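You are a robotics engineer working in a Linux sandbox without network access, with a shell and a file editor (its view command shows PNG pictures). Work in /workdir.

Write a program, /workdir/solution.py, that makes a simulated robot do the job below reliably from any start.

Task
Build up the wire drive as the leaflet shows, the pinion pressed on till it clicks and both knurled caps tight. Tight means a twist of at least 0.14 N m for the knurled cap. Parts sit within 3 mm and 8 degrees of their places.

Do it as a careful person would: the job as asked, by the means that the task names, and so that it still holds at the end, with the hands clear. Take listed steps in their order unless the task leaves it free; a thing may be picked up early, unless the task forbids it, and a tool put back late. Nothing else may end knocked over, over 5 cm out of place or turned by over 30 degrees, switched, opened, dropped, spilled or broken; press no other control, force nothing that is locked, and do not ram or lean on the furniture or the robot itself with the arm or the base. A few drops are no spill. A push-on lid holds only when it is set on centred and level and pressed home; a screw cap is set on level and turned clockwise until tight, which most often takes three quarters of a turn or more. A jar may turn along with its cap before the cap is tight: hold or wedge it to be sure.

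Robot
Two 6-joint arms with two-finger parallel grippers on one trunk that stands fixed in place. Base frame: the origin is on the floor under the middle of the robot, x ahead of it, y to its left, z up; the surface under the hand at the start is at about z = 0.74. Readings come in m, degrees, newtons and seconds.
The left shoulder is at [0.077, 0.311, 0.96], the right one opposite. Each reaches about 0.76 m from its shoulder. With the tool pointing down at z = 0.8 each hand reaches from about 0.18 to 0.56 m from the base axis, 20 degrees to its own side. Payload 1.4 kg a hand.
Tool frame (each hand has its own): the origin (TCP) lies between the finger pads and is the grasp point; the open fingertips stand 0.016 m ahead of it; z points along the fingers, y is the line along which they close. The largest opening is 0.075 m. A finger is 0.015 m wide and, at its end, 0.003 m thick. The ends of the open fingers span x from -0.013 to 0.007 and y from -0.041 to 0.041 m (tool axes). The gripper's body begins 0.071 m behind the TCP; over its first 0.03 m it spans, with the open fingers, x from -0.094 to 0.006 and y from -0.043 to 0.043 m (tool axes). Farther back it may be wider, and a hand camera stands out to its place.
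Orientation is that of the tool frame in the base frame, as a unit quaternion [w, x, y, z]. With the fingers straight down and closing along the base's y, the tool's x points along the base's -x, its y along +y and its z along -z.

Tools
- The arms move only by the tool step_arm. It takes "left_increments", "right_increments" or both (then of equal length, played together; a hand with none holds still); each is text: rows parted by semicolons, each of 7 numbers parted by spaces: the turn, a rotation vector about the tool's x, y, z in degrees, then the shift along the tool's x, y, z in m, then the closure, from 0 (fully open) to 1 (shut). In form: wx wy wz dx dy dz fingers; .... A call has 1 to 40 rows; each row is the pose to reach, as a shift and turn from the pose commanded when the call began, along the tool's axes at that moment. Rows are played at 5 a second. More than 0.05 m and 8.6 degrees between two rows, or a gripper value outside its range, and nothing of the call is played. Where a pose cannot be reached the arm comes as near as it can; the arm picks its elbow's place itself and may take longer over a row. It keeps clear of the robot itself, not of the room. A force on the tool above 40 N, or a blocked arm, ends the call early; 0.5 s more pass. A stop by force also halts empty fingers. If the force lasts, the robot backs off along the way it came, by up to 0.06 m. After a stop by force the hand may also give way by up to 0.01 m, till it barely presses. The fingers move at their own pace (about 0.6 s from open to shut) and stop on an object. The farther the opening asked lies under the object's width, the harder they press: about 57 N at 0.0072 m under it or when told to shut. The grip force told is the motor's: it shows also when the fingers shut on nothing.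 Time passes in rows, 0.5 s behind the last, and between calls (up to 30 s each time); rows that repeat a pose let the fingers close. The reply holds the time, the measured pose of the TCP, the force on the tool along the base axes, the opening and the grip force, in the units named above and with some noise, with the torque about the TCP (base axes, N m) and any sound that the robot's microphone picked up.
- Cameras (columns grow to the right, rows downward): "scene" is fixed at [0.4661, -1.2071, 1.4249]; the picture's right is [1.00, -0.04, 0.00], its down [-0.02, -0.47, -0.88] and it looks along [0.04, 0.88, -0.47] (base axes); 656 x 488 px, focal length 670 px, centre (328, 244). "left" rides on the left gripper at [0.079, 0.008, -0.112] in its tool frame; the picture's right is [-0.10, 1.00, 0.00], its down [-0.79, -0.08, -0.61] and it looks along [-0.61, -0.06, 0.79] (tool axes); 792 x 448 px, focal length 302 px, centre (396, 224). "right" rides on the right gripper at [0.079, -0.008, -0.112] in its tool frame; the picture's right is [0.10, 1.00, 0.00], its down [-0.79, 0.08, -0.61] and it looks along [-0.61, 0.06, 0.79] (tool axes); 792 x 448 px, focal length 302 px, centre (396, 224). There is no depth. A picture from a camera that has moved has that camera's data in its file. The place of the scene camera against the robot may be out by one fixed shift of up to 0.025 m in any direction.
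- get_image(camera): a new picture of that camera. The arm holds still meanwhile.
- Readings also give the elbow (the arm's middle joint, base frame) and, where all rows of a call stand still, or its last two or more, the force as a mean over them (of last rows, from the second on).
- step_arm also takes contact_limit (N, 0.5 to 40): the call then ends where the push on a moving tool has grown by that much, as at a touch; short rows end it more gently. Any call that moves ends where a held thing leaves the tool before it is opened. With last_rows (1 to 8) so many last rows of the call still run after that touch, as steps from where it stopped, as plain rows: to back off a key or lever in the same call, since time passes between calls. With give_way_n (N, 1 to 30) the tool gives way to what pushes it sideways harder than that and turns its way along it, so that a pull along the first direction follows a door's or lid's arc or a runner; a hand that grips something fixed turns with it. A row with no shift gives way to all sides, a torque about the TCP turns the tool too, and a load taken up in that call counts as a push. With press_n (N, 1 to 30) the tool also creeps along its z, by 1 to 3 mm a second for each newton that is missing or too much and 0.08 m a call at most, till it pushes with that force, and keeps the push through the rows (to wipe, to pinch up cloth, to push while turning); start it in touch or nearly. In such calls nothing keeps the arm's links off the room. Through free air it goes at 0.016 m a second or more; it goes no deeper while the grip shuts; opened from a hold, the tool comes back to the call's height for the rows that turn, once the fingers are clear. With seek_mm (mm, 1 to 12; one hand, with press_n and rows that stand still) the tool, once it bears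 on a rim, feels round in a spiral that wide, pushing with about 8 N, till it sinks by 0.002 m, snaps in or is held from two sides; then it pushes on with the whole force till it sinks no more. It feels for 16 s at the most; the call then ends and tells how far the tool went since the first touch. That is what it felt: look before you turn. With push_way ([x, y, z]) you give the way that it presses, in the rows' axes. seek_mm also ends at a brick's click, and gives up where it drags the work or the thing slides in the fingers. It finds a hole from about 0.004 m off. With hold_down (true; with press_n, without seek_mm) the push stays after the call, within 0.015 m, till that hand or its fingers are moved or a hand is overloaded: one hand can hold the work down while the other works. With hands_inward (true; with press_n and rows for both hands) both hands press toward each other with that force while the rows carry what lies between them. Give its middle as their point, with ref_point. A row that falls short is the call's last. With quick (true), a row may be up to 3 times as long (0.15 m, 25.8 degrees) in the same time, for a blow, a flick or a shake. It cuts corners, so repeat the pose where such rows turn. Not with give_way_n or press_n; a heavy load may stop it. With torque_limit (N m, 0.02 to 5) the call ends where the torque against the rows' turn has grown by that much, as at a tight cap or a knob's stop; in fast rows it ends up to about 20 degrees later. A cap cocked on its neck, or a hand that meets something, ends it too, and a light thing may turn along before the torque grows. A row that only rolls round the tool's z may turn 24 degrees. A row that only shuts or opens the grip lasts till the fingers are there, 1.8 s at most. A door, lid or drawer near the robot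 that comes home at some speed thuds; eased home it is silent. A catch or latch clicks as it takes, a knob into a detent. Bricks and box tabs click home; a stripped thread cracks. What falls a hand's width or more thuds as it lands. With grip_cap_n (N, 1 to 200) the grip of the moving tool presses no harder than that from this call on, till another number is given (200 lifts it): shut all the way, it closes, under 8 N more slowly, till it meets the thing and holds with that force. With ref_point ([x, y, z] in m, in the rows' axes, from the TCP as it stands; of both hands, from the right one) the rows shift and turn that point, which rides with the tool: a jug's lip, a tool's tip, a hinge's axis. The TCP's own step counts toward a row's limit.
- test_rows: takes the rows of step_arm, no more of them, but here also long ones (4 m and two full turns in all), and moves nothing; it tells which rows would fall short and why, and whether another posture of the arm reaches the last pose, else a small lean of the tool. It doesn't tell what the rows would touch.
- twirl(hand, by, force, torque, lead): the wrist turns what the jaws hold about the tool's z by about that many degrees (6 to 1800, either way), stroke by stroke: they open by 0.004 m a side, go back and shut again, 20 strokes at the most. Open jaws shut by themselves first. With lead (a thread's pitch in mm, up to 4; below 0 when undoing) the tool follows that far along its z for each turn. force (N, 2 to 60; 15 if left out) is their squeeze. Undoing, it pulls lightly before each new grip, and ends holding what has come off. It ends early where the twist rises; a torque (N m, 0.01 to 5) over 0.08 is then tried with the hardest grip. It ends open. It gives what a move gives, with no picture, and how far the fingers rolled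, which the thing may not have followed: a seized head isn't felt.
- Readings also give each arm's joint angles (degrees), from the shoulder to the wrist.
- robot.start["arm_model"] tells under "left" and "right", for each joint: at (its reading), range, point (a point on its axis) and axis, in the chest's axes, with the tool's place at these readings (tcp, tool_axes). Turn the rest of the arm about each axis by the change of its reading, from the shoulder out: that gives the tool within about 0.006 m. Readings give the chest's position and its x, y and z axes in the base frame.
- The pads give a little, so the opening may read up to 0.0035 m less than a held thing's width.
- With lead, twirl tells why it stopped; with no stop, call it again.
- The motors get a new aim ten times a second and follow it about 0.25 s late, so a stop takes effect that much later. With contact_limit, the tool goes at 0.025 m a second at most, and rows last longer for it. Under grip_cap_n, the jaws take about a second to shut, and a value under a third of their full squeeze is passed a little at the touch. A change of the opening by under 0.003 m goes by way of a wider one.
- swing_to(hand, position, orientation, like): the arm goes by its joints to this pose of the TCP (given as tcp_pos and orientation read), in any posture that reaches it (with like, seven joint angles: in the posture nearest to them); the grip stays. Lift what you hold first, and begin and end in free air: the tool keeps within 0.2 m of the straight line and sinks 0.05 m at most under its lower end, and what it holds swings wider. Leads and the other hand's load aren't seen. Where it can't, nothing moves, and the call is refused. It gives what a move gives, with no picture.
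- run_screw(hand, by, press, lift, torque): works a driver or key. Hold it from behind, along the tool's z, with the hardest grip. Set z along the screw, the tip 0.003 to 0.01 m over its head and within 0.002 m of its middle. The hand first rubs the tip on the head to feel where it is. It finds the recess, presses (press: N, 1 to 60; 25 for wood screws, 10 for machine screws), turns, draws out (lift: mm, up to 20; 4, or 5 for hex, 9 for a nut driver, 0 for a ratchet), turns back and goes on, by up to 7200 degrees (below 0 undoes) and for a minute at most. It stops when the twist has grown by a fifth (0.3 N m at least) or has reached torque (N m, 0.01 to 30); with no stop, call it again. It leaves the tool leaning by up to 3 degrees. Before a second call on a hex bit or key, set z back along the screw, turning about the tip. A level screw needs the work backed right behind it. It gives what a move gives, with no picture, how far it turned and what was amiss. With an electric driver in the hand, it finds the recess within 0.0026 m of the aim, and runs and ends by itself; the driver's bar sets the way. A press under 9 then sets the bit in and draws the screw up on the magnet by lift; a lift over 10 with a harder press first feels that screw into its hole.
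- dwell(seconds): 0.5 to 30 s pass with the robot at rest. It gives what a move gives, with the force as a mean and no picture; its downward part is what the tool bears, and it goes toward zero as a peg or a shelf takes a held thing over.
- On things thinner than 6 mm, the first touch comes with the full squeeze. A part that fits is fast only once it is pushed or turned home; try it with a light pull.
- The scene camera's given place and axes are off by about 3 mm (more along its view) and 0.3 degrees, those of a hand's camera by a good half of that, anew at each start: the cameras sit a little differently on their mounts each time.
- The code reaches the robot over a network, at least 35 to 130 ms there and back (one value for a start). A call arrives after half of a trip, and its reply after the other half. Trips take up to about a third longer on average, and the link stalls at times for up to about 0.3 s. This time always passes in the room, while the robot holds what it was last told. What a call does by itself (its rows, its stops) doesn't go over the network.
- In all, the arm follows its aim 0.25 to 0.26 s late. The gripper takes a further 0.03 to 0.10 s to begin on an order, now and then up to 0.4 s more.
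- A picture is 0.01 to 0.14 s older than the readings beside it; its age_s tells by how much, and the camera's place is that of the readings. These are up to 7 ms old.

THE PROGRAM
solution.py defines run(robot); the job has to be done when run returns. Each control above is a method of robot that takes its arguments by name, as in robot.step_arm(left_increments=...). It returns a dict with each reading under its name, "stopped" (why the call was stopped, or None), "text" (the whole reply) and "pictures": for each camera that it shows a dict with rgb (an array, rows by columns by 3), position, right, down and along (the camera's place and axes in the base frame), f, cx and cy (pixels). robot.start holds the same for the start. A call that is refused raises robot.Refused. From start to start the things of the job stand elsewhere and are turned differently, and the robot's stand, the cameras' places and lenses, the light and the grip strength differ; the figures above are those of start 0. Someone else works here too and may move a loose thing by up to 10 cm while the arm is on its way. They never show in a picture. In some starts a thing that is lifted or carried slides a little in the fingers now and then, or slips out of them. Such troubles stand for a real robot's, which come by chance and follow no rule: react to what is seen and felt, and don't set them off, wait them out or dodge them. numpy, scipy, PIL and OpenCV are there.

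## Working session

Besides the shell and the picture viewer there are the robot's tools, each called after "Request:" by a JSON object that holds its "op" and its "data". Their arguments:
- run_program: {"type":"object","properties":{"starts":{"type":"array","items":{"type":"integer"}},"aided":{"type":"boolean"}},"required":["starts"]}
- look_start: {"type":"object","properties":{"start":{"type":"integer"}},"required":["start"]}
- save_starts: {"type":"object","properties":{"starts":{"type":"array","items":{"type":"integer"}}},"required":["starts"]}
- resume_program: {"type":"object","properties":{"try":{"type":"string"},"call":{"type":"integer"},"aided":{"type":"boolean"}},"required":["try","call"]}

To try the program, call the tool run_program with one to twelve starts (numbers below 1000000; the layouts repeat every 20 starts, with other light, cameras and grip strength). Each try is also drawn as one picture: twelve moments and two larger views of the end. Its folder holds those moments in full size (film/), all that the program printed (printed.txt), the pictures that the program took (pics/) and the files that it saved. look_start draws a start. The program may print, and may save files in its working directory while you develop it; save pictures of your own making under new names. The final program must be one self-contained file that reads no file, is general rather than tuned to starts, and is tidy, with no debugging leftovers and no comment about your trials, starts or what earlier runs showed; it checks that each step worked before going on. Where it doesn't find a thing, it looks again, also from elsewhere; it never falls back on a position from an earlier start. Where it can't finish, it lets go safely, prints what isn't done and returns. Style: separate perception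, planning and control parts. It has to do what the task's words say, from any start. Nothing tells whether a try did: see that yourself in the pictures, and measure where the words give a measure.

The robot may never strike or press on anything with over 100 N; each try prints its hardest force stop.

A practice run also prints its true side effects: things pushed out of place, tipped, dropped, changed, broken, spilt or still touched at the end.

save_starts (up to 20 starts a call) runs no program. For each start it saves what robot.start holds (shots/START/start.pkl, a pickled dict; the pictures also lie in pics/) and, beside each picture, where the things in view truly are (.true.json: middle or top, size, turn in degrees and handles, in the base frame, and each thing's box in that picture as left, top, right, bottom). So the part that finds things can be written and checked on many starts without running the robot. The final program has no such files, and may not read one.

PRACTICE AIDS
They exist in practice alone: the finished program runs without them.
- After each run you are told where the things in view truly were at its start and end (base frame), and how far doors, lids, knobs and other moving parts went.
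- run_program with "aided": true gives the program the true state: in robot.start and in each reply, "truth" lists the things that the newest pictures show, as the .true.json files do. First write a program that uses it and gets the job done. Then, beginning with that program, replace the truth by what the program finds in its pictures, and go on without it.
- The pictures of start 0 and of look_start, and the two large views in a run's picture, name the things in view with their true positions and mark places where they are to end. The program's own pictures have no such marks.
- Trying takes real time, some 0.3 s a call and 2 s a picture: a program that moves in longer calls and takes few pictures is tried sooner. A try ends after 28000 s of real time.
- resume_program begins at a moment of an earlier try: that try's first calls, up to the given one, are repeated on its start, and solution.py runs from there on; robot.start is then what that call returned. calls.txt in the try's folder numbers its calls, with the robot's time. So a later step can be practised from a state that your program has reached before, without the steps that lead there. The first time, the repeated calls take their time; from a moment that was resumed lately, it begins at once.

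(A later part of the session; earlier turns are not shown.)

```bash
cd /workdir && ls && wc -l src/* && cat src/a_*.py src/b_*.py
```

```text
__pycache__
_all.py
_res.py
arm_fit.py
ba0.py
base.py
build.py
crop.py
dev.py
dev2.py
devlog.py
ed.py
exp_cap.py
exp_fric.py
exp_seek.py
exp_survey.py
find_test.out
find_test.py
fing_fit.py
fr.py
hdata.pkl
hdata.py
intr.py
kd.pkl
kin.py
kinfit.py
kinfit2.py
kv.py
lay.py
layouts.pkl
mont.py
ortho.py
part_fit.py
parts_view.py
pfit.py
pics
plate.pkl
plate2.pkl
plate2.py
plate_fit.py
res.py
runs
sdata.py
shots
show.py
sk.py
solution.py
src
src_v1
start0
sv.py
t1.py
t2.py
t3.py
t3a.out
t3b.out
t4.py
t5.py
t6.py
t7.py
t8.py
t9.py
ts.py
v
  125 src/a_geometry.py
  164 src/b_shape.py
  185 src/c_models.py
  216 src/d_fit.py
  123 src/e_find.py
  156 src/f_chain.py
  267 src/g_plan.py
  188 src/h_hand.py
   97 src/i_look.py
  128 src/j_work.py
   57 src/k_job.py
 1706 total
import copy
import itertools

import cv2
import numpy as np
from scipy.spatial import ConvexHull
from scipy.spatial.transform import Rotation

MM = 1e-3
UP = np.array([0.0, 0.0, 1.0])


# ----------------------------------------------------------------------------
# Geometry. Poses are 4 x 4 matrices; lengths are in m, and angles in degrees
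# except within rotation vectors.
# ----------------------------------------------------------------------------

def unit(v):
    v = np.asarray(v, float)
    return v / np.maximum(np.linalg.norm(v, axis=-1, keepdims=True), 1e-12)


def wrap(angle):
    return (angle + 180.0) % 360.0 - 180.0


def turn(vector):
    return cv2.Rodrigues(np.asarray(vector, float))[0]


def turn_vector(matrix):
    return cv2.Rodrigues(np.ascontiguousarray(matrix[:3, :3]))[0].ravel()


def turn_z(angle):
    return turn(UP * np.radians(angle))


def pose(position=(0.0, 0.0, 0.0), rotation=None):
    result = np.eye(4)
    result[:3, 3] = position
    if rotation is not None:
        result[:3, :3] = rotation
    return result


def level_pose(position, yaw=0.0):
    return pose(position, turn_z(yaw))


def inverse(frame):
    return pose(-frame[:3, :3].T @ frame[:3, 3], frame[:3, :3].T)


def apply(frame, points):
    return np.asarray(points, float) @ frame[:3, :3].T + frame[:3, 3]


def shifted(frame, offset):
    return pose(frame[:3, 3] + offset, frame[:3, :3])


def raised(frame, height):
    return shifted(frame, UP * height)


def turned_about(frame, point, rotation):
    return pose(point + rotation @ (frame[:3, 3] - point), rotation @ frame[:3, :3])


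def nudged(frame, step):
    """The frame after a small shift and turn along its own axes."""
    return frame @ pose(step[:3], turn(step[3:]))


def step_between(first, second):
    relative = inverse(first) @ second
    return np.r_[relative[:3, 3], turn_vector(relative)]


def distance_between(first, second):
    """How far two poses lie apart: a length and an angle."""
    step = step_between(first, second)
    return np.linalg.norm(step[:3]), np.degrees(np.linalg.norm(step[3:]))


def blend(first, second, share):
    return nudged(first, share * step_between(first, second))


def yaw_of(frame):
    return np.degrees(np.arctan2(frame[1, 0] - frame[0, 1], frame[0, 0] + frame[1, 1]))


def lean_of(frame):
    return np.degrees(np.arccos(np.clip(frame[2, 2], -1.0, 1.0)))


def slid_to(frame, other):
    """The frame, slid and turned on the level to where the other is."""
    return pose(np.r_[other[:2, 3], frame[2, 3]], turn_z(yaw_of(other @ inverse(frame))) @ frame[:3, :3])


def spread(shift_mm, turn_deg):
    """Covariance of a pose along its own axes."""
    return np.diag(np.r_[np.ones(3) * shift_mm * MM, np.radians(np.ones(3) * turn_deg)] ** 2)


def carrier(relative):
    """Turns a small step of one frame into that of a frame fixed to it at `relative`."""
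    back = relative[:3, :3].T
    x, y, z = relative[:3, 3]
    lever = np.array([[0, z, -y], [-z, 0, x], [y, -x, 0]])
    return np.block([[back, back @ lever], [np.zeros((3, 3)), back]])


def carried(covariance, relative):
    return carrier(relative) @ covariance @ carrier(relative).T


def resting_doubt(frame, reach):
    """Covariance of the pose of a thing that may have slid and turned by so many mm and degrees."""
    return carried(spread((reach, reach, 1), (0.4, 0.4, reach)), pose(rotation=frame[:3, :3]))


# ----------------------------------------------------------------------------
# Shapes: convex solids, for hiding and collisions, and the edges they show.
# Their figures are given in mm.
# ----------------------------------------------------------------------------

class Shape:
    """An edge sample is a point on the axis of a rounded edge. It shows while the cosine
    between its outward direction and the direction to the eye lies within its range."""

    SPACING = 1.6
    OUTLINE, CREASE, NOOK, PAINT = (-0.72, 0.72), (-0.72, 1.1), (0.72, 1.1), (0.1, 1.1)

    def __init__(self):
        self.solids, self.rows = [], []

    def solid(self, corners):
        corners = np.asarray(corners, float) * MM
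        hull = ConvexHull(corners)
        middle = (corners.min(0) + corners.max(0)) / 2
        self.solids.append((np.unique(np.round(hull.equations, 7), axis=0), middle,
                            np.linalg.norm(corners - middle, axis=1).max(), corners))
        return self

    @staticmethod
    def creases(hull):
        """Each edge of a hull: its two corners, its outward direction and the sine of half its bend."""
        normals = {}
        for face, plane in zip(hull.simplices, hull.equations):
            for pair in itertools.combinations(sorted(face), 2):
                normals.setdefault(pair, []).append(plane[:3])
        edges = [(i, j, a + b, np.linalg.norm(a - b) / 2) for (i, j), (a, b) in sorted(normals.items())]
        return [edge for edge in edges if edge[3] > 0.15]

    def samples(self, points, tangents, outward, radius, shows):
        count = len(points)
        full = [np.broadcast_to(a, (count, 3)) for a in (np.asarray(points) * MM, unit(tangents), unit(outward))]
        rest = np.tile([radius * MM, *shows, len(self.solids) - 1], (count, 1))
        self.rows.append(np.hstack(full + [rest]))

    def line(self, start, end, outward, shows, radius=0.0):
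        start, end = np.asarray(start, float), np.asarray(end, float)
        count = max(1, round(np.linalg.norm(end - start) / self.SPACING))
        shares = (np.arange(count)[:, None] + 0.5) / count
        self.samples(start + shares * (end - start), end - start, outward, radius, shows)
        return self

    @staticmethod
    def spokes(axis, count):
        first = unit(np.cross(axis, [1, 0, 0] if abs(axis[0]) < 0.9 else [0, 1, 0]))
        angles = np.arange(count)[:, None] * 2 * np.pi / count
        return np.cos(angles) * first + np.sin(angles) * np.cross(axis, first)

    def ring(self, middle, radius, shows, outward=0.0, axis=UP, rounding=0.0, upward=1.0):
        spokes = self.spokes(axis, max(16, 4 * round(2 * np.pi * radius / self.SPACING / 4)))
        self.samples(middle + spokes * radius, np.cross(axis, spokes),
                     outward * spokes + upward * axis, rounding, shows)
        return self

    def rod(self, start, end, radius, rounding=0.0, foot=OUTLINE, head=OUTLINE, sides=True):
        start, end = np.asarray(start, float), np.asarray(end, float)
        axis = unit(end - start)
        spokes = self.spokes(axis, 12) * radius
        self.solid(np.vstack([start + spokes, end + spokes]))
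        for spoke in self.spokes(axis, 4) if sides else ():
            self.line(start + axis * rounding, end - axis * rounding, spoke, (-0.7071, 0.7071), radius)
        if head:
            self.ring(end - axis * rounding, radius - rounding, head, 1.0, axis, rounding)
        if foot == self.NOOK:
            self.ring(start, radius, foot, 1.0, axis)
        elif foot:
            self.ring(start + axis * rounding, radius - rounding, foot, 1.0, axis, rounding, -1.0)
        return self

    def pin(self, x, y, radius, low, high, rounding=0.0, **ends):
        return self.rod((x, y, low), (x, y, high), radius, rounding, **ends)

    def block(self, corners, rounding=0.0, creases=False, bare=lambda middle: False):
        """The convex hull of the corners, grown by the rounding. `bare` leaves edges out."""
        corners = np.asarray(corners, float)
        self.solid(corners + rounding * np.sign(corners - corners.mean(0)))
        for i, j, outward, sine in self.creases(ConvexHull(corners)):
            if not bare((corners[i] + corners[j]) / 2):
                self.line(corners[i], corners[j], outward, (-sine, 1.1 if creases else sine), rounding)
        return self

    def prism(self, outline, low, high, **options):
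        return self.block([(x, y, z) for z in (low, high) for x, y in outline], **options)

    def box(self, x, y, z, rounding=0.0, **options):
        core = [(low + rounding, high - rounding) for low, high in (x, y, z)]
        return self.block(list(itertools.product(*core)), rounding, **options)

    def mass(self, x, y, z):
        """A box whose edges are not looked for."""
        return self.solid(list(itertools.product(x, y, z)))

    def slot(self, x, y, z):
        corners = np.array([(x[0], y[0], z), (x[1], y[0], z), (x[1], y[1], z), (x[0], y[1], z)])
        for a, b in zip(corners, np.roll(corners, -1, 0)):
            self.line(a, b, UP, self.PAINT)
        return self

    @staticmethod
    def skin(corners, spacing):
        """Points spread over the faces of a hull."""
        points = []
        for a, b, c in corners[ConvexHull(corners).simplices]:
            count = 1 + int(np.linalg.norm([b - a, c - a, c - b], axis=1).max() / spacing)
            u, v = np.triu_indices(count + 1)
            points.append(a + (np.outer(v - u, b - a) + np.outer(u, c - a)) / count)
        points = np.vstack(points)
        return np.vstack([corners, points[np.unique(np.round(points / spacing), axis=0, return_index=True)[1]]])

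    def done(self, spacing=4):
        self.cloud = np.vstack([self.skin(solid[3], spacing * MM) for solid in self.solids])
        rows = np.vstack(self.rows) if self.rows else np.zeros((0, 13))
        self.points, self.tangents, self.outward = rows[:, 0:3], rows[:, 3:6], rows[:, 6:9]
        self.radius, self.least, self.most, self.owner = rows[:, 9:13].T
        self.corners = np.vstack([solid[3] for solid in self.solids])
        self.middle = (self.corners.min(0) + self.corners.max(0)) / 2
        self.size = np.linalg.norm(self.corners - self.middle, axis=1).max()
        return self

    def edges(self, eye):
        """Each sample's point as seen from the eye, and whether it faces the eye."""
        sight = eye - self.points
        sight -= self.tangents * np.sum(sight * self.tangents, axis=1, keepdims=True)
        reach = np.linalg.norm(sight, axis=1, keepdims=True)
        sight /= reach
        facing = np.sum(sight * self.outward, axis=1)
        side = np.cross(self.tangents, sight)
        side *= np.where(np.sum(side * self.outward, axis=1) < 0, -1.0, 1.0)[:, None]
        radius = self.radius[:, None]
        return self.points + radius * unit(side + sight * radius / reach), (facing > self.least) & (facing <= self.most)

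    def hides(self, eye, points, margin=-0.3 * MM, owner=None):
        """Which points lie behind this shape, grown by the margin."""
        hidden = np.zeros(len(points), bool)
        rays = points - eye
        lengths = np.linalg.norm(rays, axis=1)
        for index, (planes, middle, size, _) in enumerate(self.solids):
            along = rays @ (middle - eye) / lengths
            near = np.sum((middle - eye) ** 2) - along ** 2 < (size + abs(margin)) ** 2
            near = np.flatnonzero(near & ~hidden if owner is None else near & ~hidden & (owner != index))
            if len(near):
                rate = rays[near] @ planes[:, :3].T
                rate[np.abs(rate) < 1e-12] = 1e-12
                meets = (margin - planes[:, :3] @ eye - planes[:, 3]) / rate
                enters = np.where(rate < 0, meets, 0.0).max(1)
                leaves = np.where(rate > 0, meets, np.inf).min(1)
                hidden[near] = (enters < leaves) & (enters < 1 - 0.5 * MM / lengths[near])
        return hidden

    def gap(self, points):
        """Roughly the least distance of the points from this shape; below 0 if one lies within."""
        return min((points @ planes[:, :3].T + planes[:, 3]).max(1).min() for planes, *_ in self.solids)

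    def meets(self, here, other, there):
        """Whether this shape and another overlap by more than a millimetre."""
        if np.linalg.norm(apply(here, self.middle) - apply(there, other.middle)) > self.size + other.size:
            return False
        return other.gap(apply(inverse(there) @ here, self.cloud)) < -1 * MM
```

```bash
cd /workdir && cat src/c_*.py
```

```text
# ----------------------------------------------------------------------------
# Models of the housing, the hand and the parts. The housing's origin lies on
# its plate between the two studs, x to the back and y to the inlet; a part's
# origin lies under its bore or body, with the axes that it has when fitted.
# ----------------------------------------------------------------------------

PLATE_HEIGHT = 68 * MM
HOLDER_HEIGHT = 17.5 * MM
BENCH = -PLATE_HEIGHT
FULL_OPENING = 75 * MM
HOVER = 13 * MM


def housing_shape():
    front, back, half, thickness, corner = -37.6, 72.7, 107.7, 10.0, 7
    shape = Shape().mass((front, back), (-half, half), (0, -thickness))
    for start, end, outward in (((front, corner - half), (front, half - corner), (-1, 0)),
                                ((back, corner - half), (back, half - corner), (1, 0)),
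                                ((front + corner, -half), (back - corner, -half), (0, -1)),
                                ((front + corner, half), (back - corner, half), (0, 1))):
        shape.line((*start, -0.3), (*end, -0.3), (*outward, 1), Shape.OUTLINE, 0.3)
        shape.line((*start, -thickness), (*end, -thickness), (*outward, -1), Shape.OUTLINE, 0.3)
    shape.slot((15.4, 22.2), (-7.2, 7.2), 0).slot((15.5, 22.1), (84.8, 99.2), 0)
    shape.pin(-14, 0, 3.9, 0, 14.9, 2.8, foot=Shape.NOOK)
    for side in (1, -1):
        shape.pin(0, side * 32, 4.9, 0, 23.9, 2.8, foot=Shape.NOOK).pin(0, side * 32, 4, 23.9, 29.7, 2.8, foot=None)
        shape.pin(-10, side * 68, 8, 0, 15, foot=Shape.NOOK, head=None)
        shape.pin(-10, side * 68, 4, 15, 35.6, 2.8, foot=Shape.NOOK)
        shape.pin(52, side * 13, 3.9, 0, 30.6, 2.8, foot=Shape.NOOK)
        shape.mass((front, back), (side * 102, side * 108), (-68, -thickness))
        shape.mass((front, back), (side * 108, side * 128), (-68, -60))
    shape.rod((18.8, -57, 16.7), (18.8, -123.7, 16.7), 2.5, 0.3).mass((8, 30), (-102, -82), (0, 26))
    return shape.mass((-38, 45), (-28, 28), (-62, -thickness)).mass((45, 125), (-27, 27), (-68, -12)).done(20)


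def finger_shape(side):
    """One finger, its inner face at y = 0. A section: z, back and front x, inner y, thickness there."""
    sections = ((15.5, -6.6, 5.3, 0, 3, 3), (-12.4, -29.6, 6.3, 0.6, 5, 7.1),
                (-36, -51, 7, 2.2, 8, 16.2), (-57, -75, 7, 2.2, 22, 27))
    rings = [np.array([(back, side * inner, z), (front, side * inner, z),
                       (back, side * thin, z), (front, side * thick, z)])
             for z, back, front, inner, thin, thick in sections]
    shape = Shape()
    for low, high in zip(rings, rings[1:]):
        shape.solid(np.vstack([low, high]))
        if high[0, 2] > -40:
            shape.line(low[3], high[3], (1, side, 0.3), Shape.OUTLINE)
        if high[0, 2] > -20:
            shape.line(low[0], high[0], (-1, -side, 0.5), Shape.OUTLINE)
            shape.line(low[0], low[1], (0, -side, 1), Shape.OUTLINE).line(low[1], low[3], (1, 0, 1), Shape.OUTLINE)
    return shape.mass((-94, 7), (0, side * 27), (-57, -68)).done(3.5)


HOUSING = housing_shape()
FINGERS = {side: finger_shape(side) for side in (1, -1)}
PALM = Shape().mass((-94, 7), (-55, 55), (-100, -61)).done(7)
WRIST = Shape().pin(-44, 0, 36, -205, -100, head=None, foot=None, sides=False).mass(
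    (68, 108), (-24, 24), (-140, -100)).mass((-10, 80), (-18, 18), (-140, -118)).done(8)
HOLDER = Shape().mass((-17, 17), (-31, 31), (-17.5, 0)).done(20)


def fingers_at(tool, opening):
    return [(shape, tool @ pose((0, side * opening / 2, 0))) for side, shape in FINGERS.items()]


def hand_cloud(opening):
    fingers = [apply(frame, shape.cloud) for shape, frame in fingers_at(np.eye(4), opening)]
    return np.vstack(fingers + [PALM.cloud, WRIST.cloud])


def finger_pair(opening):
    """The outlines of both fingers as one shape, in the tool's frame."""
    shape = Shape().mass((-94, 7), (-55, 55), (-100, -57))
    for side, finger in FINGERS.items():
        shape.rows += [rows + np.r_[0, side * opening / 2, np.zeros(10), 1] for rows in finger.rows]
    return shape.done(50)


def pressure_arm_shape(side):
    def joined(middle):
        return abs(middle[1] - side * 26) < 0.5 or abs(middle[1]) < 6 or middle[0] < -16

    def on_seam(middle):
        return abs(middle[2] - 21) < 0.1

    x, y = -17.6, side * 19.4
    shape = Shape().pin(0, 0, 8.2, 0, 33, 0.3).ring((0, 0, 33), 4.5, Shape.PAINT)
    shape.pin(x, y, 6.7, 0, 9.2, head=None).pin(x, y, 15, 9.2, 20.7, 0.3)
    shape.pin(x, y, 7.4, 20.7, 33, foot=Shape.NOOK, head=None).ring((x, y, 33), 3.7, Shape.PAINT)
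    shape.prism([(a, side * b) for a, b in ((6.3, 5), (1.6, 26), (-19.3, 26), (-18.7, 12.6), (-6.5, 5.2))],
                22.2, 33, creases=True, bare=joined)
    shape.prism([(a, side * b) for a, b in ((1.6, 26), (-19.3, 26), (-12, 49.8), (-0.4, 49.8))],
                22.2, 33, creases=True, bare=lambda middle: abs(middle[1] - side * 26) < 0.5)
    shape.box((-12, -0.4), sorted((side * 45.7, side * 66.5)), (0, 21), creases=True, bare=on_seam)
    prong = ((66.5, 21), (66.5, 33), (61, 33), (59.1, 30.2), (59.1, 21))
    return shape.block([(a, side * b, z) for a in (-12, -0.4) for b, z in prong], creases=True, bare=on_seam).done()


def guide_shape(half):
    body = Shape().box((-6, 6), (-half, half), (0, 24.7), 1.0)
    return body.box((-3, 3), (-6.8, 6.8), (-7, 0), bare=lambda middle: middle[2] > -1).done()


def toothed_shape(radius, height):
    disc = Shape().pin(0, 0, radius, 0, height, head=None, foot=None)
    return disc.ring((0, 0, height), radius - 0.1, Shape.OUTLINE, 1).ring((0, 0, 0), radius - 0.1, Shape.OUTLINE, 1, upward=-1)


class Hold:
    """A way to grip a part (mm): the point between the pads, the hand's yaws in the part's frame,
    the width gripped, and how much wider the jaws may open."""

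    def __init__(self, middle, yaws, width, play=16, cost=0.0):
        self.middle, self.yaws, self.cost = np.array(middle) * MM, yaws, cost
        self.width, self.play = width * MM, play * MM


class Kind:
    """A kind of part. `spots` tells what shows at some points on and around it, `entry` how far
    over its seat it meets its pin or slot, `rest` how far over the bench it stands, and `swing`
    which way it turns on its pin to clear the feed roll."""

    def __init__(self, name, shape, spots, holds, entry, is_round=False, rest=0.0, swing=0):
        self.name, self.shape, self.holds, self.is_round, self.swing = name, shape, holds, is_round, swing
        self.spots = {stuff: np.array(points) * MM for stuff, points in spots.items()}
        self.entry, self.rest = entry * MM, rest
        self.height = shape.corners[:, 2].max()
        self.yaws = [0] if is_round else range(-90, 90, 6) if rest else range(0, 360, 6)

    def spun_like(self, frame, other):
        """A round part's pose, turned about its own axis as the other pose is."""
        return frame @ level_pose((0, 0, 0), self.is_round * yaw_of(inverse(frame) @ other))


def circle(radius, z, count=8):
    return [(x, y, z) for x, y, _ in Shape.spokes(UP, count) * radius]


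def pressure_arm(name, side):
    steel = [(0, 7, 33), (-6, 12, 33), (-4, 20, 33), (-12, 26, 33), (-4, 30, 33), (-10, 35, 33), (-6, 46, 33),
             (-6, 63, 33), (-27, 19, 21), (-24, 27, 21), (-24, 11, 21), (0, -6, 33)]
    around = [(15, 0), (0, -15), (-16, -8), (-40, 19), (-34, 36), (-20, 50), (-6, 74), (8, 56), (9, 35), (12, 18)]
    spots = {"steel": [(x, side * y, z) for x, y, z in steel], "bench": [(x, side * y, 0) for x, y in around]}
    holds = [Hold((-3.5, side * 21.6, 29.5), [0, 180], 59.7, 3.5, 6),
             Hold((-11, side * 19.4, 29.5), [side * -78, side * 102], 27.5),
             Hold((-8.5, side * 9.4, 29.5), [side * 42, side * -138], 41.8, 12, 3)]
    return Kind(name, pressure_arm_shape(side), spots, holds, 31, swing=-side)


def guide(name, half, stuff):
    spots = {stuff: [(x, y, z) for x in (-3, 3) for y in (-7, 0, 7) for z in (8, 22)],
             "wood": [(x, y, 0) for x, y in ((-11, -11), (-11, 11), (11, -11), (11, 11), (0, -17), (0, 17))]}
    holds = [Hold((0, 0, 18), [0, 180], 2 * half), Hold((0, 0, 22), [0, 180], 2 * half, cost=3),
             Hold((0, 0, 18), [90, -90], 12)]
    return Kind(name, guide_shape(half), spots, holds, 7, rest=HOLDER_HEIGHT)


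PINION = Kind("pinion", toothed_shape(14.65, 8.5).pin(0, 0, 9, 8.5, 19.7, foot=None, head=None)
              .ring((0, 0, 20.85), 8, Shape.PAINT).done(),
              {"steel": circle(4, 21, 4) + circle(11, 8.5), "bench": circle(21, 0)},
              [Hold((0, 0, 17), [0], 18)], 14, True)
GEAR = Kind("drive gear", toothed_shape(21.93, 8.9).pin(0, 0, 9.15, 8.9, 22, 1.2, foot=Shape.NOOK)
            .ring((0, 0, 22), 5.05, Shape.PAINT).done(), {"cream": circle(16, 9, 12), "bench": circle(28, 0)},
            [Hold((0, 0, 17.5), [0], 18)], 29.5, True)
ROLL = Kind("feed roll", Shape().pin(0, 0, 18.55, -0.3, 12, 1.5).ring((0, 0, 12), 12.8, Shape.PAINT)
            .ring((0, 0, 12), 15.9, Shape.PAINT).ring((0, 0, 11.4), 9.3, Shape.PAINT).done(),
            {"orange": circle(14.5, 12, 12), "bench": circle(25, 0)}, [Hold((0, 0, 8.5), [0], 37, 14)], 13, True)
CAP = Kind("knurled cap", Shape().pin(0, 0, 13, -0.1, 15.7, 0.2, head=Shape.CREASE).done(),
           {"black": circle(9, 15, 6) + circle(9, 4, 6), "bench": circle(19, 0)}, [Hold((0, 0, 10), [0], 26)], 7.5, True)
BLUE_GUIDE, BRASS_GUIDE = guide("blue wire guide", 9.9, "blue"), guide("brass wire guide", 10.9, "brass")
INLET_ARM, OUTLET_ARM = pressure_arm("inlet pressure arm", 1), pressure_arm("outlet pressure arm", -1)
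TENSIONER = Kind("tensioner", Shape().pin(0, 0, 8, 0, 21.3, 0.3).ring((0, 0, 21.3), 4.2, Shape.PAINT)
                 .rod((8, 0, 10.7), (64.2, 0, 10.7), 2.9, foot=None, head=None)
                 .rod((64.2, 0, 10.7), (96.4, 0, 10.7), 10.75, 2.5).done(),
                 {"red": [(x, y, 13) for x in (84, 92) for y in (-5, 5)],
                  "steel": [(x, 0, 11) for x in (-4, 4, 16, 28, 40, 52)],
                  "bench": [(x, y, 0) for x, y in ((-15, 0), (20, -11), (20, 11), (45, -11), (45, 11), (105, 0))]},
                 [Hold((34, 0, 11), [0, 180], 6), Hold((0, 0, 14), range(-60, 61, 10), 16, cost=8)], 21)

# The leaflet's steps: a kind of part, and where its origin sits on the housing (mm).
STEPS = [(PINION, (-14, 0, 0)), (GEAR, (0, 32, 0)), (GEAR, (0, -32, 0)), (ROLL, (0, 32, 9)), (ROLL, (0, -32, 9)),
         (BLUE_GUIDE, (18.8, 92, 0)), (BRASS_GUIDE, (18.8, 0, 0)), (CAP, (0, 32, 22)), (CAP, (0, -32, 22)),
         (INLET_ARM, (52, 13, 0)), (OUTLET_ARM, (52, -13, 0)), (TENSIONER, (-10, 68, 15)), (TENSIONER, (-10, -68, 15))]
```

```bash
cd /workdir && cat src/d_*.py src/e_*.py
```

```text
# ----------------------------------------------------------------------------
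# Perception: fitting a shape's edges to pictures
# ----------------------------------------------------------------------------

FAINT_EDGE, STRONG_EDGE = 2.0, 9.0
WIDEST_SEARCH = 60


class View:
    """A picture with its camera's pose, and the shapes that may hide things in it:
    each given with its pose and a margin."""

    RIM = 2 * WIDEST_SEARCH

    def __init__(self, picture, camera, screens=()):
        self.rgb = np.asarray(picture["rgb"])
        self.image = cv2.GaussianBlur(self.rgb.astype(np.float32), (0, 0), 0.6)
        self.focal = picture["f"]
        self.centre = np.array([picture["cx"], picture["cy"]]) - 0.5
        self.camera, self.screens, self.edge_maps = camera, list(screens), {}

    def behind(self, shape, frame):
        """The same view with one more screen."""
        view = copy.copy(self)
        view.screens = self.screens + [(shape, frame, 1.2 * MM)]
        return view

    def project(self, points):
        local = apply(inverse(self.camera), points)
        return self.centre + self.focal * local[..., :2] / np.maximum(local[..., 2:], 1e-3)

    def rays(self, pixels):
        flat = (np.asarray(pixels, float) - self.centre) / self.focal
        return np.concatenate([flat, np.ones_like(flat[..., :1])], axis=-1) @ self.camera[:3, :3].T

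    def on_level(self, pixels, height):
        rays, eye = self.rays(pixels), self.camera[:3, 3]
        return eye + rays * (height - eye[2]) / np.minimum(rays[..., 2:], -1e-3)

    def shows(self, points, border=4):
        """Which points lie within the picture and behind none of its screens."""
        pixels = self.project(points)
        seen = np.all((pixels > border) & (pixels < np.array(self.rgb.shape[1::-1]) - 1 - border), axis=1)
        seen &= apply(inverse(self.camera), points)[:, 2] > 0.02
        for shape, frame, margin in self.screens:
            back = inverse(frame)
            seen[seen] = ~shape.hides(apply(back, self.camera[:3, 3]), apply(back, points[seen]), margin)
        return seen

    def shows_well(self, shape, frame):
        points = apply(frame, shape.cloud)
        return np.linalg.norm(points[0] - self.camera[:3, 3]) < 0.36 and self.shows(points, 20).mean() > 0.9

    def colours(self, pixels):
        grid = np.asarray(pixels, np.float32)
        return cv2.remap(self.image, grid[..., 0], grid[..., 1], cv2.INTER_LINEAR, borderMode=cv2.BORDER_REPLICATE)

    def edge_map(self, sector, slack):
        """How strong an edge lies within `slack` pixels, across one of eight directions; with a rim."""
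        if not self.edge_maps:
            right, down = (cv2.Sobel(self.image, cv2.CV_32F, *order, scale=0.125) for order in ((1, 0), (0, 1)))
            xx, xy, yy = (cv2.transform(a * b, np.ones((1, 3))) for a, b in ((right, right), (right, down), (down, down)))
            angles = np.arange(8) * np.pi / 8
            slopes = [np.sqrt(np.abs(c * c * xx + 2 * c * s * xy + s * s * yy))
                      for c, s in zip(np.cos(angles).tolist(), np.sin(angles).tolist())]
            for k, crossing in enumerate(slopes):
                edge = np.clip((crossing - 1.5 * slopes[k - 4] - 1.0) / STRONG_EDGE, 0, 1)
                self.edge_maps[k, 0] = np.pad(edge, self.RIM)
        if (sector, slack) not in self.edge_maps:
            self.edge_maps[sector, slack] = cv2.dilate(self.edge_maps[sector, 0], np.ones((2 * slack + 1,) * 2, np.uint8))
        return self.edge_maps[sector, slack]


class EdgeProbe:
    """The visible edge samples of a shape in one view, and the picture's edges across each."""

    STEP = 0.5

    def __init__(self, view, shape, frame):
        self.view = view
        eye = apply(inverse(frame), view.camera[:3, 3])
        points, seen = shape.edges(eye)
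        seen[seen] = view.shows(apply(frame, points[seen]))
        seen[seen] = ~shape.hides(eye, points[seen], owner=shape.owner[seen])
        self.index, self.points, self.tangents = np.flatnonzero(seen), points[seen], shape.tangents[seen]
        self.place(frame)

    def place(self, frame):
        self.pixels = self.view.project(apply(frame, self.points))
        along = self.view.project(apply(frame, self.points + self.tangents * 0.2 * MM)) - self.pixels
        self.weight = np.minimum(1.0, np.linalg.norm(along, axis=1) * Shape.SPACING / 0.2 / 2.5)
        self.along = unit(along)
        self.normal = self.along @ np.array([[0.0, 1.0], [-1.0, 0.0]])

    def search(self, reach):
        """Notes each sample's colour steps, with their strength, within so many pixels."""
        across = np.arange(-reach - 1, reach + 1.01, self.STEP)
        line = self.pixels[:, None] + across[None, :, None] * self.normal[:, None]
        colours = sum(self.view.colours(line + k * self.along[:, None]) for k in (-1, 0, 1)) / 3
        slope = np.linalg.norm(colours[:, 2:] - colours[:, :-2], axis=2) / (2 * self.STEP)
        before, here, after = slope[:, :-2], slope[:, 1:-1], slope[:, 2:]
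        peak = (here >= before) & (here > after) & (here > FAINT_EDGE)
        bend = np.minimum(before - 2 * here + after, -1e-6)
        self.offsets = across[2:-2] + self.STEP * np.clip(0.5 * (before - after) / bend, -1, 1)
        rival = cv2.dilate(here, np.ones((1, 13), np.uint8))
        self.strength = peak * np.minimum(1.0, here / STRONG_EDGE) * here / np.maximum(rival, 1e-6)

    def match(self, frame, blur):
        """Each sample's miss, in pixels, to its likeliest edge, and that edge's weight."""
        moved = np.sum((self.view.project(apply(frame, self.points)) - self.pixels) * self.normal, axis=1)
        misses = self.offsets - moved[:, None]
        weights = self.strength / (1 + (misses / blur) ** 2) ** 2
        rows, best = np.arange(len(misses)), weights.argmax(1)
        return misses[rows, best], weights[rows, best] * self.weight

    def jacobian(self, frame):
        relative = inverse(self.view.camera) @ frame
        local = apply(relative, self.points)
        pull = np.c_[self.normal, -np.sum(self.normal * local[:, :2], axis=1) / local[:, 2]]
        pull = (pull * self.view.focal / local[:, 2:]) @ relative[:3, :3]
        return np.c_[pull, np.cross(self.points, pull)]

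    def moved(self, frame, shift, covariance):
        """The likeliest pose that shifts the samples so in the picture."""
        jacobian = self.jacobian(frame)
        return nudged(frame, np.linalg.solve(jacobian.T @ jacobian / len(jacobian) + 0.05 * np.linalg.inv(covariance),
                                             jacobian.T @ (self.normal @ shift) / len(jacobian)))

    def best_shifts(self, reach, count, slack=1):
        """The shifts in the picture, within so many pixels, that lay the samples best on edges."""
        sectors = np.round(np.arctan2(self.normal[:, 1], self.normal[:, 0]) * 8 / np.pi).astype(int) % 8
        maps, side = [self.view.edge_map(sector, slack) for sector in range(8)], 2 * reach + 1
        corners = np.round(self.pixels).astype(int) + View.RIM - reach
        corners = np.clip(corners, 0, np.array(maps[0].shape[::-1]) - side)
        score = np.zeros((side, side), np.float32)
        for (x, y), sector, weight in zip(corners.tolist(), sectors, self.weight.tolist()):
            score += weight * maps[sector][y:y + side, x:x + side]
        score = cv2.GaussianBlur(score, (0, 0), 1.0) / self.weight.sum()
        rows, columns = np.nonzero(score >= cv2.dilate(score, np.ones((7, 7), np.uint8)))
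        order = np.argsort(-score[rows, columns])[:count]
        return [(score[rows[i], columns[i]], np.array([columns[i], rows[i]]) - reach) for i in order]


class Fit:
    """A fitted pose with its covariance, the share of the visible edges that the pictures
    bear out, and how many samples were visible."""

    def __init__(self, frame, covariance, score=0.0, count=0.0):
        self.frame, self.covariance, self.score, self.count = frame, covariance, score, count


def fit_shape(views, shape, prior, covariance, first=None, blurs=(3.0, 1.5, 0.8)):
    """The pose that lays the shape's edges on those of the views, within the prior's covariance."""
    edge_noise = 1.0
    stiffness = np.linalg.inv(covariance)
    frame = prior if first is None else first
    probed = None
    for blur in blurs:
        if probed is None or np.any(np.array(distance_between(probed, frame)) > (1.5 * MM, 1.5)):
            probed, probes = frame, [EdgeProbe(view, shape, frame) for view in views]
            probes = [probe for probe in probes if len(probe.points) > 3]
            if not probes:
                return Fit(prior, covariance)
        for probe in probes:
            probe.place(frame)
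            probe.search(round(2 * blur + 3))
        for _ in range(4):
            information, pull = stiffness.copy(), stiffness @ step_between(frame, prior)
            for probe in probes:
                misses, weights = probe.match(frame, blur)
                jacobian = probe.jacobian(frame)
                information += (jacobian.T * weights) @ jacobian / edge_noise ** 2
                pull += (jacobian.T * weights) @ misses / edge_noise ** 2
            frame = nudged(frame, np.linalg.solve(information, pull))
    count = sum(probe.weight.sum() for probe in probes)
    score = sum(probe.match(frame, 1.5)[1].sum() for probe in probes) / count
    return Fit(frame, np.linalg.inv(information), score, count)


def spread_out(probe, prior, covariance):
    """Poses that cover the covariance once each may be shifted in the picture, with how many
    pixels such a shift may take, and how many the edges may still be off then."""
    root = np.linalg.cholesky(covariance)
    moves = probe.jacobian(prior) @ root
    shifts = np.linalg.lstsq(probe.normal, moves, rcond=0.05)[0]
    _, warps, ways = np.linalg.svd((moves - probe.normal @ shifts) / np.sqrt(len(moves)), full_matrices=False)
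    slack = int(np.clip(round(warps[0]), 1, 3))
    counts = np.minimum(np.round(1.2 * warps[:3] / slack), 2)
    levels = [np.arange(-count, count + 1) * 1.7 / (count + 0.3) for count in counts]
    poses = [nudged(prior, root @ (np.array(mix) @ ways[:3])) for mix in itertools.product(*levels)
             if np.linalg.norm(mix) < 2.3]
    return poses, int(np.clip(2.5 * np.linalg.norm(shifts, 2), 4, WIDEST_SEARCH)), slack


def search_shape(view, shape, priors, covariance, keep=3):
    """Like fit_shape, for priors that may be many pixels off: tries the best few matches."""
    trials = []
    for prior in priors:
        probe = EdgeProbe(view, shape, prior)
        if len(probe.points) > 8:
            poses, reach, slack = spread_out(probe, prior, covariance)
            for start in poses:
                probe.place(start)
                trials += [(score, prior, probe.moved(start, shift, covariance), slack, probe.weight.sum())
                           for score, shift in probe.best_shifts(reach, keep, slack)]
    best = Fit(priors[0], covariance)
    trials.sort(key=lambda trial: -trial[0])
    for score, prior, first, slack, count in trials[:keep]:
        if score < 0.75 * trials[0][0]:
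            break
        fit = fit_shape([view], shape, prior, covariance, first, (slack + 2.0, 2.5, 1.5, 0.8))
        if fit.count > 0.5 * count and fit.score > best.score:
            best = fit
    return best


# ----------------------------------------------------------------------------
# Perception: finding the housing, and finding parts on the bench by their colours
# ----------------------------------------------------------------------------

SEARCH_MIDDLE = (0.52, -0.04, 0.74 + PLATE_HEIGHT)
WORK_AREA = np.array([(-0.30, -0.56), (0.32, 0.60)])

# Each stuff's brightness, red over green and green over blue, as logarithms
# against those of the bench, and how much they vary.
STUFFS = {
    "bench": ((-0.1, 0.0, 0.0), (0.35, 0.045, 0.045)),
    "steel": ((0.28, 0.15, 0.14), (0.28, 0.05, 0.045)),
    "cream": ((0.44, 0.20, 0.25), (0.22, 0.05, 0.05)),
    "black": ((-0.65, 0.17, 0.16), (0.28, 0.07, 0.07)),
    "orange": ((0.14, 0.60, 0.48), (0.28, 0.17, 0.2)),
    "red": ((0.0, 1.0, 0.19), (0.4, 0.3, 0.09)),
    "brass": ((-0.05, 0.38, 0.85), (0.4, 0.1, 0.17)),
    "wood": ((0.0, 0.41, 0.44), (0.28, 0.055, 0.07)),
    "blue": ((0.0, -0.27, -0.38), (0.35, 0.12, 0.11)),
}
GROUNDS = ("bench", "wood")


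def grid(area, step, height):
    xs, ys = (np.arange(low, high, step) for low, high in np.transpose(area))
    return np.c_[np.stack(np.meshgrid(xs, ys), axis=-1).reshape(-1, 2), np.full(len(xs) * len(ys), height)]


def find_housing(view):
    priors = [level_pose((x, y, 0)) for x in (-0.08, 0, 0.08) for y in (-0.08, 0, 0.08)]
    return search_shape(view, HOUSING, priors, spread((25, 25, 10), (3, 3, 7)), 8)


class Palette:
    """How likely each pixel of a view shows each stuff."""

    def __init__(self, view):
        self.view = view
        logs = np.log(view.image + 8) @ np.float32([[1 / 3, 1, 0], [1 / 3, -1, 1], [1 / 3, 0, -1]])
        ground = grid(WORK_AREA, 0.01, BENCH)
        columns, rows = view.project(ground[view.shows(ground)]).astype(int).T
        samples = logs[rows, columns] if len(rows) > 30 else logs.reshape(-1, 3)
        blueness = -samples[:, 1] - samples[:, 2]
        logs -= np.median(samples[blueness > np.percentile(blueness, 80) - 0.12], axis=0)
        likes = {stuff: np.exp(-0.5 * np.sum(((logs - np.float32(mean)) / np.float32(deviation)) ** 2, axis=2))
                 for stuff, (mean, deviation) in STUFFS.items()}
        total = sum(likes.values()) + 0.004
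        self.shares = {stuff: like / total for stuff, like in likes.items()}

    def share(self, stuff, points):
        pixels = np.round(self.view.project(points)).astype(int)
        inside = np.all((pixels >= 0) & (pixels < self.shares[stuff].shape[::-1]), axis=-1)
        return self.shares[stuff][pixels[..., 1] * inside, pixels[..., 0] * inside] * inside

    def likeness(self, kind, origins, rotation):
        """How well the colours bear out a part of this kind at each origin, from 0 to 1."""
        score = np.ones(len(origins))
        for stuff, spots in kind.spots.items():
            hopeful = score > 0.3
            points = origins[hopeful, None] + spots @ rotation.T
            share = self.share(stuff, points)
            if stuff in GROUNDS:
                share = 0.17 + 0.83 * np.maximum(share, self.share(stuff, points + UP * kind.height))
            score[hopeful] *= 0.1 + 0.9 * share.mean(1)
        return score

    def guesses(self, kind, area, count):
        """The likeliest places within an area, each as a list of upright poses that differ in yaw."""
        stuff, spots = next(iter(kind.spots.items()))
        anchors = grid(area, 2.5 * MM, BENCH + kind.rest + spots[0, 2])
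        anchors = anchors[self.share(stuff, anchors) > 0.4]
        anchors = anchors[self.view.shows(anchors) & (np.linalg.norm(anchors - self.view.camera[:3, 3], axis=1) < 0.52)]
        trials = []
        for yaw in kind.yaws:
            origins = anchors - turn_z(yaw) @ spots[0]
            middles = origins + turn_z(yaw) @ kind.shape.middle
            trials.append(np.c_[self.likeness(kind, origins, turn_z(yaw)), np.full(len(origins), yaw), origins, middles])
        trials, places = np.vstack(trials), []
        trials = trials[trials[:, 0] > 0.3]
        trials = trials[np.argsort(-trials[:, 0])]
        while len(places) < count and len(trials):
            near = np.linalg.norm(trials[:, 5:] - trials[0, 5:], axis=1) < 20 * MM
            rivals, trials, poses = trials[near], trials[~near], []
            while len(poses) < 5 and len(rivals):
                poses.append(level_pose(rivals[0, 2:5], rivals[0, 1]))
                rivals = rivals[(np.abs(wrap(rivals[:, 1] - rivals[0, 1])) > 10) & (rivals[:, 0] > 0.8 * rivals[0, 0])]
            places.append(poses)
        return places


class Part:
    """A part, with how well the best picture bore it out and from how far that was taken."""

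    def __init__(self, kind, frame, score=1.0, distance=0.0):
        self.kind, self.frame, self.score, self.distance = kind, frame, score, distance

    @property
    def middle(self):
        return apply(self.frame, self.kind.shape.middle)

    @property
    def rise(self):
        """How far to lift it before it is carried off."""
        return HOVER + self.kind.entry * (self.middle[2] > BENCH + 22 * MM)

    def is_like(self, other):
        length, angle = distance_between(self.kind.spun_like(self.frame, other.frame), other.frame)
        return self.kind is other.kind and length < 12 * MM and angle < 20

    def meets(self, other):
        return self.kind.shape.meets(self.frame, other.kind.shape, other.frame)


def sight_part(palette, kind, guesses):
    """The part that a picture may show near one of these poses; its score joins its colours' and its edges'."""
    view, guess = palette.view, guesses[0]
    if kind.rest:
        view = view.behind(HOLDER, guess)
    fit = search_shape(view, kind.shape, guesses, resting_doubt(guess, 3), 2)
    score = fit.score * palette.likeness(kind, fit.frame[None, :3, 3], fit.frame[:3, :3])[0]
    return Part(kind, slid_to(guess, fit.frame), score, distance_between(view.camera, guess)[0])
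```

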